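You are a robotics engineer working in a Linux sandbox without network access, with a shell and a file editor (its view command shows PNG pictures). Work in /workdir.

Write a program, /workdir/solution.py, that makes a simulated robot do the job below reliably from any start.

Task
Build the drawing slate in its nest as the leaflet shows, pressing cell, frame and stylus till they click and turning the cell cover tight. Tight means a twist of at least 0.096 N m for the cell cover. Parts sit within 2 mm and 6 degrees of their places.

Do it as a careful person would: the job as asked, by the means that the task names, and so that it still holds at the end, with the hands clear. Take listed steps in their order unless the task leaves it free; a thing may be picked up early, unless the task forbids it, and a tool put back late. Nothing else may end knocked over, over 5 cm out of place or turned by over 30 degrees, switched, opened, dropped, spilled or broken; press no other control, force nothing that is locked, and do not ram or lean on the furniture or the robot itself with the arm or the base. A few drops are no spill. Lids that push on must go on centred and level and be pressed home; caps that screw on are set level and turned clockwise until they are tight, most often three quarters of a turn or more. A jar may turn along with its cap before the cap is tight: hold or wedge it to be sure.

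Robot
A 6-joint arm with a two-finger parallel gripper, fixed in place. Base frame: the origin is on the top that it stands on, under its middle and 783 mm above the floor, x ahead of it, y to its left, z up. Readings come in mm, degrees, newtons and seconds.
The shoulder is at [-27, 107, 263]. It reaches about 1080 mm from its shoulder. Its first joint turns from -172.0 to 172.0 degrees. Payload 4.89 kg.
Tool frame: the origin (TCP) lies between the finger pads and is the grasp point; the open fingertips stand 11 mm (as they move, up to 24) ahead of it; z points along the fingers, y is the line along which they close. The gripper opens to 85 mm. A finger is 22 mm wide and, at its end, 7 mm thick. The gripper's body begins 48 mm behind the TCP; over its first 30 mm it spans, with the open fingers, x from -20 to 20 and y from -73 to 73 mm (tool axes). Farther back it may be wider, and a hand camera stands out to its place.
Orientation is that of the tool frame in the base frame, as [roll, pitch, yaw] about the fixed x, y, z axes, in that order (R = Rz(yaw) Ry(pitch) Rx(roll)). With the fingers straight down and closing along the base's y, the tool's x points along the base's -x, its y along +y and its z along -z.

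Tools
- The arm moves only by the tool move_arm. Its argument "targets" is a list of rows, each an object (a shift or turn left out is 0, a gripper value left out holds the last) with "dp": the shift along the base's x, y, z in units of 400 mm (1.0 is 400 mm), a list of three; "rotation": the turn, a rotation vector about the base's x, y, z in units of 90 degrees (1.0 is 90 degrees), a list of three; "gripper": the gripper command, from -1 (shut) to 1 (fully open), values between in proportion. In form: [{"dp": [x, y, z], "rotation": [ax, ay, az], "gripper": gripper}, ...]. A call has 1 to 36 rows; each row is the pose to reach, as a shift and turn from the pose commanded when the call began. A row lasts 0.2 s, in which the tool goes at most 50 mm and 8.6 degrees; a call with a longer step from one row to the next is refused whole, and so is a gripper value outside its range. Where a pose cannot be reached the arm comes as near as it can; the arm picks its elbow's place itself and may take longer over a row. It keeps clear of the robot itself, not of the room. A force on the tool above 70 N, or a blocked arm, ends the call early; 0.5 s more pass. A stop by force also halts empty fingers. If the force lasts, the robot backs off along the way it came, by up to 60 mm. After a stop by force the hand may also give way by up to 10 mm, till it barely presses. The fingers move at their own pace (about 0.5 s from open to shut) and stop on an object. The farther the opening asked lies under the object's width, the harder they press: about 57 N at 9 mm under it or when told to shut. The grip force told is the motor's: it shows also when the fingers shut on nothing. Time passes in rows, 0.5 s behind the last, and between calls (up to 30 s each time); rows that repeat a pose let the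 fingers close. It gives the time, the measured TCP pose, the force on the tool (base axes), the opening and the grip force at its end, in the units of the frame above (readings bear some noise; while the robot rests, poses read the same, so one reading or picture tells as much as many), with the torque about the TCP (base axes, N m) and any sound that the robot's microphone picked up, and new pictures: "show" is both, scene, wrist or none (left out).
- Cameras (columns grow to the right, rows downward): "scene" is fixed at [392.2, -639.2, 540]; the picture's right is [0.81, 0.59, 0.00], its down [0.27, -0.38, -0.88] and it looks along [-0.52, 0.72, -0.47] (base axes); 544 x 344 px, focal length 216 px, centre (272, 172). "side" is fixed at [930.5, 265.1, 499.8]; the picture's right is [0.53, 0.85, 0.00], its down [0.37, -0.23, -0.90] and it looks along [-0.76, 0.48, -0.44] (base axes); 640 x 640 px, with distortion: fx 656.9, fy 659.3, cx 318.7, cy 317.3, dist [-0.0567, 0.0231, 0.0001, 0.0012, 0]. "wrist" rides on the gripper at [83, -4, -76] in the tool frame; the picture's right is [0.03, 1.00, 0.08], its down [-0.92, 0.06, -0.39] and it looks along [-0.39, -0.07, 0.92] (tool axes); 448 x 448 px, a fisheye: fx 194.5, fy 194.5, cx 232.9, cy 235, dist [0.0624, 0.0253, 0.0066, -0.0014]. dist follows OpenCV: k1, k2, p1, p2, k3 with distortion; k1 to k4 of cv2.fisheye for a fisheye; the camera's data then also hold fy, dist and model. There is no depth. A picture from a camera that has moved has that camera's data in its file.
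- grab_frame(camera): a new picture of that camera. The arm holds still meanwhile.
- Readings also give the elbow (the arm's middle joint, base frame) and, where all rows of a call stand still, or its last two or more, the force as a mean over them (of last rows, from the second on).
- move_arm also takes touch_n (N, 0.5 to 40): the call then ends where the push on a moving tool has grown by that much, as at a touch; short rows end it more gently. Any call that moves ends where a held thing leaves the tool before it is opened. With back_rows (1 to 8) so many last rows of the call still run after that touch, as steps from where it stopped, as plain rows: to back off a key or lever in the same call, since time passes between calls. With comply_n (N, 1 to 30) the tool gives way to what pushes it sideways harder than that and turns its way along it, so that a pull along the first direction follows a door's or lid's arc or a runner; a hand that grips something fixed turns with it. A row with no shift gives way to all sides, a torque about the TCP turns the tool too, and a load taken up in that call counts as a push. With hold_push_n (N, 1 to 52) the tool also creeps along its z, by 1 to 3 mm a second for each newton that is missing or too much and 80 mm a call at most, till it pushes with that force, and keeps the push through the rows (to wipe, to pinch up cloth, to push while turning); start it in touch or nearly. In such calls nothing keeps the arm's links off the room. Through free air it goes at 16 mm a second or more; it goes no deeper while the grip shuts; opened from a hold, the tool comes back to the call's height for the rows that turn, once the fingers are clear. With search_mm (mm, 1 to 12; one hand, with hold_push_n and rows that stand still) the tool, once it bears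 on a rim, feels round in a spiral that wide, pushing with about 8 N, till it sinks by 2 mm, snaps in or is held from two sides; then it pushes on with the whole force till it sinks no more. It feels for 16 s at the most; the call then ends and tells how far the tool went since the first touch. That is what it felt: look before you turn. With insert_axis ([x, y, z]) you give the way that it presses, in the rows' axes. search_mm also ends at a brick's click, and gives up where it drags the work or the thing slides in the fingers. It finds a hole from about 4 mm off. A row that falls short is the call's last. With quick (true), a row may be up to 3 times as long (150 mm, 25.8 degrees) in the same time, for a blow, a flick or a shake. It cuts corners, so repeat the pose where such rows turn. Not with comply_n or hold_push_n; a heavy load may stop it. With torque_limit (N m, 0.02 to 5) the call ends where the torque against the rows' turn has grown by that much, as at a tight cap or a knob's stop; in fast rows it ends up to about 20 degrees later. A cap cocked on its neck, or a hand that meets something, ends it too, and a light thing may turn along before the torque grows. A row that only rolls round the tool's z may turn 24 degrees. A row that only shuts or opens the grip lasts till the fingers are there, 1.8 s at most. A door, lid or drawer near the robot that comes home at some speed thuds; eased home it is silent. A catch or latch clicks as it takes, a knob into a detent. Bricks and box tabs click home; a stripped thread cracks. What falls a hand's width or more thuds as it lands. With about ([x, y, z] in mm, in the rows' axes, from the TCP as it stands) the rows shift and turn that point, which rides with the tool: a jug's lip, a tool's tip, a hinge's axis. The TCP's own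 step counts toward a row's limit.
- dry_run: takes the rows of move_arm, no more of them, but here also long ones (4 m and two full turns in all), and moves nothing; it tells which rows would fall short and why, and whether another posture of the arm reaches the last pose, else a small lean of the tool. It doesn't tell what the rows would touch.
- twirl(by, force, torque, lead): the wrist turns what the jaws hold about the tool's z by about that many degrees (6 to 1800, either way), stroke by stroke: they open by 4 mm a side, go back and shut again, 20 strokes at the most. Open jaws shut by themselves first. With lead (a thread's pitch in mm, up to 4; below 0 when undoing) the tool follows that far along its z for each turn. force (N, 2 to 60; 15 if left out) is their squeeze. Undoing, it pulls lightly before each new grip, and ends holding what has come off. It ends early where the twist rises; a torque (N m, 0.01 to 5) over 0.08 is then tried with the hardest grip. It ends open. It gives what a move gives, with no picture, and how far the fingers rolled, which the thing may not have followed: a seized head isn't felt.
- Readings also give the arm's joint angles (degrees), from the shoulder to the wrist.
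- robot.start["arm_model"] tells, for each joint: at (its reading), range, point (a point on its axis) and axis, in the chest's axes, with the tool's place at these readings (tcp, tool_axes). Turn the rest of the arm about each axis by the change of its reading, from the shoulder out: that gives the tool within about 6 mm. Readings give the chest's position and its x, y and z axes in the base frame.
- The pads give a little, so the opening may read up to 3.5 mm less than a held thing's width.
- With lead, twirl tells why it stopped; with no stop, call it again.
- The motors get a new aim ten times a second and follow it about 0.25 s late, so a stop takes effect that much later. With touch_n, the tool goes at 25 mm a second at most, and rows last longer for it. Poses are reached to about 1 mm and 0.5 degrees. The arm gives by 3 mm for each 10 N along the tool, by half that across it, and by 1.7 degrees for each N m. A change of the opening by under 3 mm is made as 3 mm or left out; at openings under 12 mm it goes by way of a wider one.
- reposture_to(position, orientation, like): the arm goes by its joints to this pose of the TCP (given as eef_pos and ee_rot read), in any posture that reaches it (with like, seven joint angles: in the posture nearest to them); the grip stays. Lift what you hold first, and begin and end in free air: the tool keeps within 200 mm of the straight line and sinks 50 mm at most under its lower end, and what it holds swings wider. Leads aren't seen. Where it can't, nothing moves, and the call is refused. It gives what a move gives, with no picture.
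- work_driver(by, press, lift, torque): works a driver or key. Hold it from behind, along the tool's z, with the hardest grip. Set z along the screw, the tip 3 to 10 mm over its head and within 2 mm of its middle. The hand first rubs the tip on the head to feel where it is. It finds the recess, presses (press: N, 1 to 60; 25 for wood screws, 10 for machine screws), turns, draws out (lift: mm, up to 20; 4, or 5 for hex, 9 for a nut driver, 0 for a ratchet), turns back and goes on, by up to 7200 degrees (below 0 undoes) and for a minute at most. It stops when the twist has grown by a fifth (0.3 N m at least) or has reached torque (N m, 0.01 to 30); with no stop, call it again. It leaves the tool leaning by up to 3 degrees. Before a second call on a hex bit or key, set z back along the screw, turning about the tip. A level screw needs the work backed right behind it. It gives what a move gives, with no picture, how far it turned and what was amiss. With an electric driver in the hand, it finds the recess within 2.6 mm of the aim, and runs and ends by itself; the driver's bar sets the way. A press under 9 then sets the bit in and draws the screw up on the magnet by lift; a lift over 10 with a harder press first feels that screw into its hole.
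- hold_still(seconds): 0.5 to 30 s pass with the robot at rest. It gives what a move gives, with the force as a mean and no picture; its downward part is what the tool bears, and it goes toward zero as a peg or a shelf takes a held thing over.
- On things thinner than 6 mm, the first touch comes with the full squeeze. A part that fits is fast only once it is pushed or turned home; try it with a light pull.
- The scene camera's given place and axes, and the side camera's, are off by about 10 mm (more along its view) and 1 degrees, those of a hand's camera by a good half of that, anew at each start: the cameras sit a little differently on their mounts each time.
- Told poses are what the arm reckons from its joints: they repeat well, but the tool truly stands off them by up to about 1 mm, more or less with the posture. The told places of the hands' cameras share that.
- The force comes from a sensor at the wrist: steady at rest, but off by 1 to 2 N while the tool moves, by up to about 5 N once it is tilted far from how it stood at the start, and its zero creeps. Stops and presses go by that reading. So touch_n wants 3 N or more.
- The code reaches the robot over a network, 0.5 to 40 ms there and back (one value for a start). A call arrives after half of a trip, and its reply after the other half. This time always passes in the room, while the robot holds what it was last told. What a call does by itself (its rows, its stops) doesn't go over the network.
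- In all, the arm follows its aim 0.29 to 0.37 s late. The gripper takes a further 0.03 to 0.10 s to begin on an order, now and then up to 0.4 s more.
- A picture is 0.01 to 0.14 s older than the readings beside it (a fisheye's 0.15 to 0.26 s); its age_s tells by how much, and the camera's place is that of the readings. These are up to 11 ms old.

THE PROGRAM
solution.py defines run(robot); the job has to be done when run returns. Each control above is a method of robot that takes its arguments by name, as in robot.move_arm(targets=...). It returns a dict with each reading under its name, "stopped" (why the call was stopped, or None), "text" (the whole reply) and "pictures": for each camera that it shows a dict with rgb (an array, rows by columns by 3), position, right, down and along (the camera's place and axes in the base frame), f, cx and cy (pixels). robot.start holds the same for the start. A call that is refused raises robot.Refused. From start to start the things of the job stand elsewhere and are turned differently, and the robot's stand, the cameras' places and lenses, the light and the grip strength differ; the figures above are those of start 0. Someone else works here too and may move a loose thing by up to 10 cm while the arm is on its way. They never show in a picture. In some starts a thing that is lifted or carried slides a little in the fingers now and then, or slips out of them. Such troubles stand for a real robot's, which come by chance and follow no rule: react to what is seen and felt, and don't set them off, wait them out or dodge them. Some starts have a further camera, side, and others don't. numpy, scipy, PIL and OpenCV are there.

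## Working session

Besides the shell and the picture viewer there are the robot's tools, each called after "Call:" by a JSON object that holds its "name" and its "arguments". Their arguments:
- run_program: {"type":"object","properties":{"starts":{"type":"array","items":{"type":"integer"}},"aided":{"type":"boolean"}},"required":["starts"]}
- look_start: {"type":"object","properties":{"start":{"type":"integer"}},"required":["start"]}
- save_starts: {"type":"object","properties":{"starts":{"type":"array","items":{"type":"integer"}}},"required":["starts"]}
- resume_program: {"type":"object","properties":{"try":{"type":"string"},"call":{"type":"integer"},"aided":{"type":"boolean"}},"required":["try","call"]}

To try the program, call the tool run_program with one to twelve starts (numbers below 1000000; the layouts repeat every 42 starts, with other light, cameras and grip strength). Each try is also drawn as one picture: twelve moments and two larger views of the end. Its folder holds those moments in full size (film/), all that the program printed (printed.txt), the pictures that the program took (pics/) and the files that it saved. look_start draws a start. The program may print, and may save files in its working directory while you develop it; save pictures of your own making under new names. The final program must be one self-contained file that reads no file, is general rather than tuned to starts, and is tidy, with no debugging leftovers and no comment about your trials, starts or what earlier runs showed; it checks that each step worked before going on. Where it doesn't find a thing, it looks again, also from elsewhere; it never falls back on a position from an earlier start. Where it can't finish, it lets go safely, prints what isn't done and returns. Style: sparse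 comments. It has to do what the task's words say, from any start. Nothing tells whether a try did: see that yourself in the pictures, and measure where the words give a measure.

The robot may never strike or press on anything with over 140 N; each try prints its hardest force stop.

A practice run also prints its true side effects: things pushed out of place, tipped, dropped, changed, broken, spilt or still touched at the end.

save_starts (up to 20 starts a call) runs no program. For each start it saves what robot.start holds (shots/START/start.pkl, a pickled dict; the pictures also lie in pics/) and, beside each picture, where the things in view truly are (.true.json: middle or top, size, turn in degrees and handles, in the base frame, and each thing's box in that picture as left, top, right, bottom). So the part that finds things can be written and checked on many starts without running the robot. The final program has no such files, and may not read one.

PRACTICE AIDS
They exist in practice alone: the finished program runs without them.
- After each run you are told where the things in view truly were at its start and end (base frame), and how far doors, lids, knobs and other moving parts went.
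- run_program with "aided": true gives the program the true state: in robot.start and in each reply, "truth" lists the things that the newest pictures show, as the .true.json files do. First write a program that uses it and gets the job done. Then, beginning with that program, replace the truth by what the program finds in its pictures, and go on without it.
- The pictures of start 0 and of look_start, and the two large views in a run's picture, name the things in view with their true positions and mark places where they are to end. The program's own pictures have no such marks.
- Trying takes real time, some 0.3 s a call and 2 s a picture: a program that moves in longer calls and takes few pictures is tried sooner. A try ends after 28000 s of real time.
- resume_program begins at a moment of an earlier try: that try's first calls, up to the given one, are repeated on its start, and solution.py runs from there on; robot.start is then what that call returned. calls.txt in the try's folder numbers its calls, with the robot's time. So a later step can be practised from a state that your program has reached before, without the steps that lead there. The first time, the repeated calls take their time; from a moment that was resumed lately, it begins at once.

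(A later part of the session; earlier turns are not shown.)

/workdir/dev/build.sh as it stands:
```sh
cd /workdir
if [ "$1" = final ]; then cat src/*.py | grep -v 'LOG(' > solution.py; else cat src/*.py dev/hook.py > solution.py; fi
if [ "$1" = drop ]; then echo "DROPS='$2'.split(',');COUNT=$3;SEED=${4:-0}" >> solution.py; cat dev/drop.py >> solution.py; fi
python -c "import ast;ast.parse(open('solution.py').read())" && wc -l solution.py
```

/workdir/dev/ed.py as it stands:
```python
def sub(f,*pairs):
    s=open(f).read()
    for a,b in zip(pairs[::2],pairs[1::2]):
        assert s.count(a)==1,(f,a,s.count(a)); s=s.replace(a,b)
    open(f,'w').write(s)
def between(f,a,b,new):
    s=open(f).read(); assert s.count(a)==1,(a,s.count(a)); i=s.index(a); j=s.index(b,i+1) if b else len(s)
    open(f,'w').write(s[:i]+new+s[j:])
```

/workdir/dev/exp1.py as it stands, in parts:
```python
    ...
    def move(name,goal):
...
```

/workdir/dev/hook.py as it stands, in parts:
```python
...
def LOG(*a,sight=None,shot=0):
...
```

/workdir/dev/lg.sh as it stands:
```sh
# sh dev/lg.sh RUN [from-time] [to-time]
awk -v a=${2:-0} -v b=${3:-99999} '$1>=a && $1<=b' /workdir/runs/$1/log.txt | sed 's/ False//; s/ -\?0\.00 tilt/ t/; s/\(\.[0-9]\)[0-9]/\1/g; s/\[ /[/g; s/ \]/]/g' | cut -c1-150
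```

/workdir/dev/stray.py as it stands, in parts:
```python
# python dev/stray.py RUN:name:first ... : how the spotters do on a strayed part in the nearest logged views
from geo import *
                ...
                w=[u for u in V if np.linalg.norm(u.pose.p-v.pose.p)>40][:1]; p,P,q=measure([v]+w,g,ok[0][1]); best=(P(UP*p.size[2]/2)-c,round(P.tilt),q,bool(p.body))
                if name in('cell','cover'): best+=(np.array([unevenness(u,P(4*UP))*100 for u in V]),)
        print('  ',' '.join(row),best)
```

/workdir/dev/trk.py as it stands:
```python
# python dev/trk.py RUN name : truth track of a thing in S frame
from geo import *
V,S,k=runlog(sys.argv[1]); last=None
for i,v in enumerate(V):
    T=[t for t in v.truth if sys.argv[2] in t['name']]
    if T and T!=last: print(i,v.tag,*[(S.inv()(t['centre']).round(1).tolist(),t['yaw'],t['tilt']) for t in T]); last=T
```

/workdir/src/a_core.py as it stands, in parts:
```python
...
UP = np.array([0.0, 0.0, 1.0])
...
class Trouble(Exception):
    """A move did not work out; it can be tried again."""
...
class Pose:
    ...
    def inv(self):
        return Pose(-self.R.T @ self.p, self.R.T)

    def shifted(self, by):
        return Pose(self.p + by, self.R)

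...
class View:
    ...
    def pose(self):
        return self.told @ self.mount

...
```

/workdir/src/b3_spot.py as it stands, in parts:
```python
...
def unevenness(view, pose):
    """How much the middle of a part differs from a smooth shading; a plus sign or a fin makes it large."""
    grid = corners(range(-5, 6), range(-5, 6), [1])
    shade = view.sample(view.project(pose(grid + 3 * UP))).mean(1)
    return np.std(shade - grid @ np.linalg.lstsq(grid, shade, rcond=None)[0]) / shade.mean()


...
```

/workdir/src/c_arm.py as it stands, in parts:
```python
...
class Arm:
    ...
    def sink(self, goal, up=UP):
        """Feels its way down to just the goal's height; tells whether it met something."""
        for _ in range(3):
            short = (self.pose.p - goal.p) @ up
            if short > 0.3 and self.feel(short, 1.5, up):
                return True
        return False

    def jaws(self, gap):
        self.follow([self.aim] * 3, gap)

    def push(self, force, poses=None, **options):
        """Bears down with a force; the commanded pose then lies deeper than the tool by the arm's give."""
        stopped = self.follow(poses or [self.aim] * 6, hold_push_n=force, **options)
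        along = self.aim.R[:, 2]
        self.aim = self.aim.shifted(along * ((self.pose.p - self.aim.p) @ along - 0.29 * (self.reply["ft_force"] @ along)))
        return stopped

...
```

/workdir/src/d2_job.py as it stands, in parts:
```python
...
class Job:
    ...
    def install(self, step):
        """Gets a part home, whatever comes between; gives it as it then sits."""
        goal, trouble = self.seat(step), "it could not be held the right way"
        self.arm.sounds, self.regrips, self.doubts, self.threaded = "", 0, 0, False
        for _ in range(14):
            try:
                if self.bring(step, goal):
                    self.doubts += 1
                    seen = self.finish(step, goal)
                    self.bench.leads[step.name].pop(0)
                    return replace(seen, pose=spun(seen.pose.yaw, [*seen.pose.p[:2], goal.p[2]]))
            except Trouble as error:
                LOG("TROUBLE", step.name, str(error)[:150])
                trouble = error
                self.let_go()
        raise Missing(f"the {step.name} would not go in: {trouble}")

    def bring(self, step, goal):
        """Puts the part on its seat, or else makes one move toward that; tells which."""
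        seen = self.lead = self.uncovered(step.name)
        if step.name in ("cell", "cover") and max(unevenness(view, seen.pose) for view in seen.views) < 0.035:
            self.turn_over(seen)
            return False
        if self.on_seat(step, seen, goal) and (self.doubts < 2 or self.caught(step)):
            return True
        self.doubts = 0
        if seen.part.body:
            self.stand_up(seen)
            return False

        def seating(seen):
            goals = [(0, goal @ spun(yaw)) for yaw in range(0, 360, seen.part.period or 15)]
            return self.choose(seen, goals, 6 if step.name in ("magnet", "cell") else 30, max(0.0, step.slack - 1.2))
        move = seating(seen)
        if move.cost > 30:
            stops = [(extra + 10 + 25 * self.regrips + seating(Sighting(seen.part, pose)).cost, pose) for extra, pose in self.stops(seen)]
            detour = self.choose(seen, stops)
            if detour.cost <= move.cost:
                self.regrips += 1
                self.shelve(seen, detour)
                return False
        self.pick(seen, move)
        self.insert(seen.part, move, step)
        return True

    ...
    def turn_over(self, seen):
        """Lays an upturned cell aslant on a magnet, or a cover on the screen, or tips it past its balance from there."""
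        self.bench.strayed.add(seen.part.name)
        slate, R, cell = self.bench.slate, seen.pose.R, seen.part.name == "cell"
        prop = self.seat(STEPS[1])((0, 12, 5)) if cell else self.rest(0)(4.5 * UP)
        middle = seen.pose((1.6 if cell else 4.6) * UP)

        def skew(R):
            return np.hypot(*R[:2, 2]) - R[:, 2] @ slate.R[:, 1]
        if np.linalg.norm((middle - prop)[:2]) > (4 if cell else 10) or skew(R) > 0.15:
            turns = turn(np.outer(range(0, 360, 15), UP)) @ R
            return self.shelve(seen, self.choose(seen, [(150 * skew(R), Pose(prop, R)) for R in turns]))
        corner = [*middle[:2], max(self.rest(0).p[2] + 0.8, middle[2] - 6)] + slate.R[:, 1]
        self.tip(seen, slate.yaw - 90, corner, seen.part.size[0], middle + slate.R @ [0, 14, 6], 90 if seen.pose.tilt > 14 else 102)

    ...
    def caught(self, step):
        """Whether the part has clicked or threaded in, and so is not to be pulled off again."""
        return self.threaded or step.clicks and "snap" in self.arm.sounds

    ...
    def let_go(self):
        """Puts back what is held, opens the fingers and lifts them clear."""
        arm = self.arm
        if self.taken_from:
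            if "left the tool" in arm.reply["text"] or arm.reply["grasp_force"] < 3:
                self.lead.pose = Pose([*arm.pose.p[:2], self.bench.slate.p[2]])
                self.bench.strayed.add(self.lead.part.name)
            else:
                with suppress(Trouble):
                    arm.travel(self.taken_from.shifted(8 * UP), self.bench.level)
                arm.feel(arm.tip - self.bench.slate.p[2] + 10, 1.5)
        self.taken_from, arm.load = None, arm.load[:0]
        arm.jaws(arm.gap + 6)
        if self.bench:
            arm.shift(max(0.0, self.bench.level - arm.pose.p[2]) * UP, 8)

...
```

```bash
cd /workdir && cat > dev/e.py <<'E'
from ed import *
sub('src/d2_job.py','''        if step.name in ("cell", "cover") and max(unevenness(view, seen.pose) for view in seen.views) < 0.035:
''','''        may_be_upturned = step.name in self.bench.strayed & {"cell", "cover"} and not self.caught(step)
        if may_be_upturned and max(unevenness(view, seen.pose) for view in seen.views) < 0.035:
''','''        self.bench.strayed.add(seen.part.name)
''','','''                self.bench.strayed.add(self.lead.part.name)
''','','''                trouble = error
''','''                trouble = error
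                self.bench.strayed.add(step.name)
''')
sub('dev/stray.py','P(4*UP))','P)')
E
python dev/e.py; (sh dev/lg.sh 040_start50 100 215; sh dev/lg.sh 040_start50 505 640;  sh dev/lg.sh 040_start49 540 830) | grep -v 'pre \|TROUBLE' | cut -c1-105;  python dev/trk.py 040_start50 magnet | grep -v : | sed -n 2,6p
```

```text
  110 #22 inspect magnet [10.1 -106.3 -3.4] 41.7 0.0 [0.7 0.6] | err [-0.4 0.2 1.2] t 156
  110 #22 choose 4.5 17.4 [0. 0. 24.5] lean 0.0 yaw -15.0
  118 #23 touched 1.2
  122 #24 grip [0.0 0. -1.6] -4.2 0.4 | hand [-0.5 2.0 0.4] -17 tilt 161
  130 #26 inspect magnet [10.0 -104.4 -7.4] 42.0 0.0 [0.6 0.5] | err [-0.2 -0.1 0.2] t 180
  130 #26 choose 22.6 17.4 [4.2 4.2 24.5] lean 0.0 yaw 0.0
  144 #28 grip [-0.2 0. -1.8] -4.5 0.0 | hand [-5.4 -0.4 2.4] 87 tilt 180
  152 #30 inspect magnet [10.5 -103.9 -4.2] 41.5 0.0 [0.6 0.6] | err [0.4 -0.1 3.4] t 180
  152 #30 choose 20.2 17.4 [0. 0. 24.5] lean 0.0 yaw -15.0
  161 #31 touched 2.0
  165 #32 grip [0.0 0. -2.4] -4.2 0.3 | hand [0.3 -0.6 3.4] 27 tilt 180
  173 #34 inspect magnet [9.6 -104.0 -4.9] 42.3 12.3 [0.6 0.7] | err [-0.0 -0.1 2.6] t 180
  173 #34 choose 68.3 17.4 [0.5 0.9 24.9] lean 6.0 yaw 0.0
  188 #36 grip [-0.3 -0. -2.2] -3.7 1.9
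  199 #38 inspect magnet [5.4 -103.5 -7.5] 41.7 0.0 [0.6 0.6]
  199 #38 choose 47.4 17.4 [4.2 4.2 24.5] lean 0.0 yaw 0.0
  212 #40 grip [-0.1 -0. 0.6] -0.3 15.9 | hand [-4.8 -0.1 -0.4] 82 tilt 179
  521 #86 inspect cell [96.9 -117.7 -2.9] 41.6 0.0 [0.6 0.2 0.7] | err [0.6 0.0 -1.0] t 180
  521 #86 choose 24.8 19.3 [0. 0. 23.0] lean 0.0 yaw -90.0
  542 #87 touched 1.7
  546 #88 grip [-0.0 0. -4.9] -6.1 0.0 | hand [0.1 0.2 0.9] -123 tilt 180
  562 #92 inspect cell [97.3 -117.5 -2.7] 41.8 0.0 [0.6 0.2 0.7] | err [0.1 -0.1 -0.8] t 180
  562 #92 choose 30.4 19.3 [0. 0. 23.0] lean 0.0 yaw -90.0
  578 #93 touched 2.1
  582 #94 grip [-0.6 -0. -4.8] -4.5 0.0 | hand [0.8 -0.3 1.2] 147 tilt 180
  596 #97 inspect cell [97.7 -117.3 0.3] 41.7 0.0 [0.6 0.4] | err [0.5 0.7 2.2] t 180
  596 #97 choose 30.1 19.3 [-1.5 1.5 24.2] lean 12.0 yaw 45.0
  608 #99 grip [-0.1 -0. -1.2] -4.2 1.1 | hand [-7.2 0.4 1.0] -167 tilt 180
  620 #102 inspect cell [97.7 -116.7 -0.0] 41.8 0.0 [0.7 0.4] | err [-0.0 0.2 1.8] t 180
  620 #102 choose 31.7 19.3 [1.5 1.5 24.2] lean 12.0 yaw -135.0
  636 #103 touched 1.9
  640 #104 grip [-0.6 -0. -2.5] -0.5 17.4 | hand [7.2 -0.0 -0.5] 103 tilt 180
  554 #80 inspect cell [18.8 -31.1 11.3] 30.2 24.3 [0.7 0.6] | err [-0.7 -0.9 -0.2] t 153
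  554 #80 choose 29.6 18.6 [1.5 1.5 24.2] lean 12.0 yaw 45.0
  565 #82 grip [0.5 0. -2.7] -5.8 2.6 | hand [-6.3 -2.6 -0.6] -18 tilt 142
  576 #84 inspect cell [18.1 -30.6 -4.3] 48.2 0.0 [0.2 0.1] | err [-0.6 0.3 -15.9] t 151
  583 #86 inspect cell [18.7 -30.2 11.4] 28.7 29.6 [0.8 0.8] | err [-0.4 -0.2 -0.3] t 151
  583 #86 choose 38.2 18.6 [-3.6 -2.0 24.7] lean 30.0 yaw 60.0
  604 #88 grip [-0.1 0. -0.0] -0.2 15.8 | hand [-7.2 0.4 -1.5] 11 tilt 150
  616 #89 shelved [1.1 -0.3 1.9] | hand [-8.2 -5.6 0.8] 0 tilt 157
  629 #92 inspect cell [9.6 8.3 5.9] 31.8 26.0 [0.7 0.8] | err [0.0 -0.2 -0.6] t 157
  629 #92 choose 72.5 18.6 [-7.6 2.0 24.8] lean 24.0 yaw -45.0
  650 #94 grip [-0.2 0. -1.0] -4.2 0.5 | hand [1.9 0.6 1.4] 37 tilt 161
  666 #98 inspect cell [9.5 9.8 6.3] 30.6 23.8 [0.7 0.6 0.7] | err [-0.2 0.1 -0.2] t 160
  666 #98 choose 69.2 18.6 [-0.4 0. 24.7] lean 18.0 yaw 60.0
  693 #100 grip [-0.5 0. -1.3] -0.6 16.6 | hand [-7.9 0.6 -0.7] 31 tilt 161
  703 #101 shelved [1.7 0.8 0.6] | hand [-7.3 -1.8 0.3] 25 tilt 160
  716 #104 inspect cell [5.9 15.4 5.1] 31.8 16.8 [0.8 0.8] | err [-0.4 -0.0 -0.4] t 165
  716 #104 choose 69.6 18.6 [-6.0 -1.6 24.3] lean 36.0 yaw 45.0
  740 #106 grip [0.2 0. -0.0] -0.2 16.2 | hand [-8. 0.0 -2.2] -164 tilt 164
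  755 #107 shelved [1.5 0.0 -0.3] | hand [-8.2 0.0 -2.5] -158 tilt 164
  768 #110 inspect cell [3.9 12.3 5.7] 30.6 15.6 [0.7 0.8] | err [0.1 0.3 0.2] t 162
  768 #110 choose 0 18.6 [-10.4 -13.3 16.6] lean 69.4 yaw 90.0
  786 #112 grip [-0.8 0. 0.0] -0.2 18.7 | hand [-8.2 0.1 -3.3] -23 tilt 162
  798 #113 shelved [-0.0 -0.4 0.1] | hand [-8.2 -0.2 -3.1] -128 tilt 71
  810 #115 inspect cell [-16.7 27.2 1.8] 110.3 0.0 [0.9 0.7] | err [-0.4 -0.1 -1.5] t 0
  810 #115 choose 25.5 18.6 [0. 0. 23.1] lean 0.0 yaw -60.6
20  ([-83.2, -137.7, 7.9], -16.0, 0) ([10.7, -106.3, -2.3], 131.0, 156)
25  ([-83.2, -137.7, 7.9], -16.0, 0) ([10.1, -104.1, -5.3], 133.0, 180)
42  ([-82.4, -137.1, 7.9], -16.0, 0) ([-39.9, 0.1, 11.6], -140.0, 180)
43  ([-82.4, -137.1, 7.9], -16.0, 0) ([-39.3, -0.7, 5.6], -142.0, 180)
50  ([4.0, 0.4, 13.5], 62.0, 0) ([-39.3, -0.7, 5.6], -142.0, 180)
```

```bash
cd /workdir && cat > dev/e.py <<'E'
from ed import *
between('src/d2_job.py','        if arm.sink(tool, up):','        off = tool.inv()(arm.pose.p)','''        lies_flat = part.name in self.bench.strayed and part.size[2] < 6
        if arm.sink(tool.shifted(-2.5 * lies_flat * up), up):
            LOG("touched", (arm.pose.p - tool.p) @ up)
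            if (arm.pose.p - tool.p) @ up > move.spare + 1.8:
                self.blocked.append(tool)
                raise Trouble(f"something is in the way beside the {part.name}")
            arm.push(3)
            arm.push(3, gap=move.width - 4)
        else:
            arm.jaws(move.width - 4)
''')
E
python dev/e.py; sh dev/build.sh && python dev/mkresume.py 040_start50 505
```

```text
1640 solution.py
298
```

Call:
{"name": "resume_program", "arguments": {"try": "040_start50", "call": 298, "aided": true}}

```text
start 50: the program ran to its end; ended at 698 s after 121 calls; force stops 0; side effects: none; picture: runs/045_start50/film.png
truly, at the start (base frame, mm): round magnet middle [441.0, -489.0, 8.0], turned -16.0 degrees; round magnet middle [517.0, -557.0, 8.0], turned 144.0 degrees; slate circuit board middle [397.0, -364.0, 9.0], turned -48.0 degrees; erase key middle [473.0, -587.0, -1.0], turned 6.0 degrees; lock slider middle [627.0, -644.0, 7.0], turned -90.0 degrees; screen panel middle [306.0, -302.0, 8.0], turned -60.0 degrees; coin cell middle [588.0, -626.0, 7.0], turned 158.0 degrees; slate frame middle [496.0, -250.0, 6.0], turned 89.0 degrees; cell cover middle [419.0, -550.0, 0.0], turned -60.0 degrees; stylus middle [228.0, -343.0, 2.0], turned -48.0 degrees
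truly, at the end (base frame, mm): round magnet middle [598.0, -445.0, 6.0], turned 63.0 degrees; round magnet middle [566.0, -417.0, 6.0], turned -144.0 degrees; slate circuit board middle [633.0, -477.0, 10.0], turned -43.0 degrees; erase key middle [473.0, -587.0, -1.0], turned 6.0 degrees; lock slider middle [628.0, -642.0, 7.0], turned -90.0 degrees; screen panel middle [306.0, -302.0, 8.0], turned -60.0 degrees; coin cell middle [644.0, -466.0, 11.0], turned 155.0 degrees; slate frame middle [496.0, -250.0, 6.0], turned 89.0 degrees; cell cover middle [419.0, -550.0, 0.0], turned -60.0 degrees; stylus middle [228.0, -343.0, 2.0], turned -48.0 degrees; slate back middle [595.0, -442.0, 7.0], turned -42.0 degrees; small parts board middle [533.0, -571.0, -1.0], turned -42.0 degrees; slate parts board middle [365.0, -301.0, 2.0], turned -37.0 degrees; slate leaflet middle [842.0, -648.0, 126.0], turned -42.0 degrees; battery middle [643.0, -119.0, 3.0], turned 142.0 degrees; toy handle number two middle [650.0, -109.0, -1.0], turned 142.0 degrees
troubles 1
```

```bash
cd /workdir && r=$(ls runs | tail -1); sh dev/lg.sh $r | grep -v 'pre \|push\|twist\|brisk\|stroke\|turned' | cut -c1-120 | head -30; sh dev/build.sh && python dev/mkresume.py 040_start43 842
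```

```text
  519 #4 inspect cell [96.7 -117.6 -3.1] 41.9 0.0 [0.6 0.3 0.7] | err [0.6 0.2 -1.2] t 180
  519 #4 choose 29.5 19.3 [0. 0. 23.0] lean 0.0 yaw -93.0
  540 #5 touched 1.9
  543 #6 grip [-0.6 -0. -3.0] -5.0 0.4 | hand [0.9 6.4 0.0] -171 tilt 150
  543 #6 TROUBLE cell the cell was not gripped
  554 #9 inspect cell [96.9 -112.4 -3.5] 39.7 20.3 [0.8 0.6] | err [-0.4 -0.6 -0.6] t 150
  554 #9 choose 37.9 19.3 [-1.8 -0.4 24.8] lean 24.0 yaw 59.1
  563 #10 touched -0.7
  567 #11 grip [0.3 -0. -0.1] -0.0 17.5 | hand [6.0 0.1 -3.0] 125 tilt 145
  575 #12 shelved [0.3 -0.2 -1.7] | hand [6.5 -0.3 -3.4] 126 tilt 153
  592 #16 inspect cell [4.0 13.6 4.1] 41.6 8.6 [0.6 0.5 0.7] | err [-0.1 0.1 -1.8] t 161
  592 #16 choose 0 19.3 [-8.2 -12.3 20.3] lean 61.4 yaw 90.0
  601 #17 touched -0.7
  605 #18 grip [0.2 0. 1.6] -0.0 16.1 | hand [-8.1 0.0 -3.1] -82 tilt 162
  617 #19 shelved [0.0 -0.0 2.9] | hand [-7.4 0.4 -3.9] -95 tilt 61
  629 #21 inspect cell [-17.5 24.3 2.8] 77.8 0.0 [0.9 0.8] | err [-0.0 0.2 -0.1] t 0
  629 #21 choose 17.3 19.3 [0. 0. 23.0] lean 0.0 yaw -59.4
  643 #22 touched 0.5
  648 #23 grip [-0.0 0. -0.9] -0.5 16.8 | hand [-0.1 0.0 -2.1] 75 tilt 0
  651 #24 carried -0.5 | hand [-0.8 0.6 -2.2] 75 tilt 0
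  657 #25 poke 0 0 [-0. -0.0 -2.6] slid 0.0
  673 #27 inspect cell [52.2 14.9 10.1] 106.1 0.0 [0.9 0.6] | err [-0.3 0.7 0.2] t 0
  673 #27 CHECK cell [0.1 -0.2 1.7] 105.6 0.0
  681 #27 press cell 0.5
  686 #27 HEIGHT cell -0.3 snap
1640 solution.py
496
```

```bash
cd /workdir && ls && wc -l src/*.py && cat dev/build.sh && ls runs 2>/dev/null | tail -20
```

```text
dev
pics
runs
shots
solution.py
src
start0
v
  224 src/a_core.py
  154 src/b1_fit.py
  184 src/b2_parts.py
  138 src/b3_spot.py
  173 src/c_arm.py
  242 src/d1_bench.py
  468 src/d2_job.py
 1583 total
cd /workdir
if [ "$1" = final ]; then cat src/*.py | grep -v 'LOG(' > solution.py; else cat src/*.py dev/hook.py > solution.py; fi
if [ "$1" = drop ]; then echo "DROPS='$2'.split(',');COUNT=$3;SEED=${4:-0}" >> solution.py; cat dev/drop.py >> solution.py; fi
python -c "import ast;ast.parse(open('solution.py').read())" && wc -l solution.py
037_start43
037_start45
037_start46
037_start48
037_start49
037_start50
038_start44
038_start47
039_start44
039_start47
040_start43
040_start46
040_start48
040_start49
040_start50
041_start48
042_start48
043_start48
044_start49
045_start50
```

Call:
{"name": "resume_program", "arguments": {"try": "040_start43", "call": 496, "aided": true}}

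```text
start 43: the program ran to its end; ended at 937 s after 61 calls; force stops 0; side effects: none; picture: runs/046_start43/film.png
truly, at the start (base frame, mm): round magnet middle [331.0, 836.0, 6.0], turned -132.0 degrees; round magnet middle [293.0, 744.0, 6.0], turned -123.0 degrees; slate circuit board middle [128.0, 551.0, 6.0], turned 83.0 degrees; erase key middle [246.0, 796.0, -3.0], turned -107.0 degrees; lock slider middle [228.0, 608.0, -2.0], turned -64.0 degrees; screen panel middle [110.0, 448.0, 6.0], turned -112.0 degrees; coin cell middle [259.0, 651.0, 5.0], turned 67.0 degrees; slate frame middle [50.0, 557.0, 7.0], turned -110.0 degrees; cell cover middle [353.0, 747.0, -3.0], turned 25.0 degrees; stylus middle [277.0, 500.0, -6.0], turned 49.0 degrees; front shell middle [-176.0, 604.0, 1.0], turned 79.0 degrees; battery middle [-159.0, 647.0, 0.0], turned -99.0 degrees; toy handle number two middle [-171.0, 648.0, -3.0], turned -99.0 degrees; slate parts board middle [82.0, 497.0, -1.0], turned 78.0 degrees
truly, at the end (base frame, mm): round magnet middle [148.0, 762.0, 3.0], turned 139.0 degrees; round magnet middle [139.0, 722.0, 3.0], turned 53.0 degrees; slate circuit board middle [159.0, 807.0, 7.0], turned 77.0 degrees; erase key middle [176.0, 802.0, 12.0], turned -120.0 degrees; lock slider middle [186.0, 765.0, 8.0], turned -104.0 degrees; screen panel middle [144.0, 742.0, 8.0], turned -103.0 degrees; coin cell middle [145.0, 810.0, 8.0], turned 75.0 degrees; slate frame middle [50.0, 557.0, 7.0], turned -110.0 degrees; cell cover middle [353.0, 747.0, -3.0], turned 25.0 degrees; stylus middle [277.0, 500.0, -6.0], turned 49.0 degrees; small parts board middle [303.0, 769.0, -3.0], turned 71.0 degrees; slate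 back middle [148.0, 758.0, 4.0], turned 77.0 degrees; slate parts board middle [82.0, 497.0, -1.0], turned 78.0 degrees; slate leaflet middle [216.0, 1079.0, 129.0], turned 77.0 degrees; battery middle [-159.0, 647.0, 0.0], turned -99.0 degrees; toy handle number two middle [-171.0, 648.0, -3.0], turned -99.0 degrees
troubles 0
```

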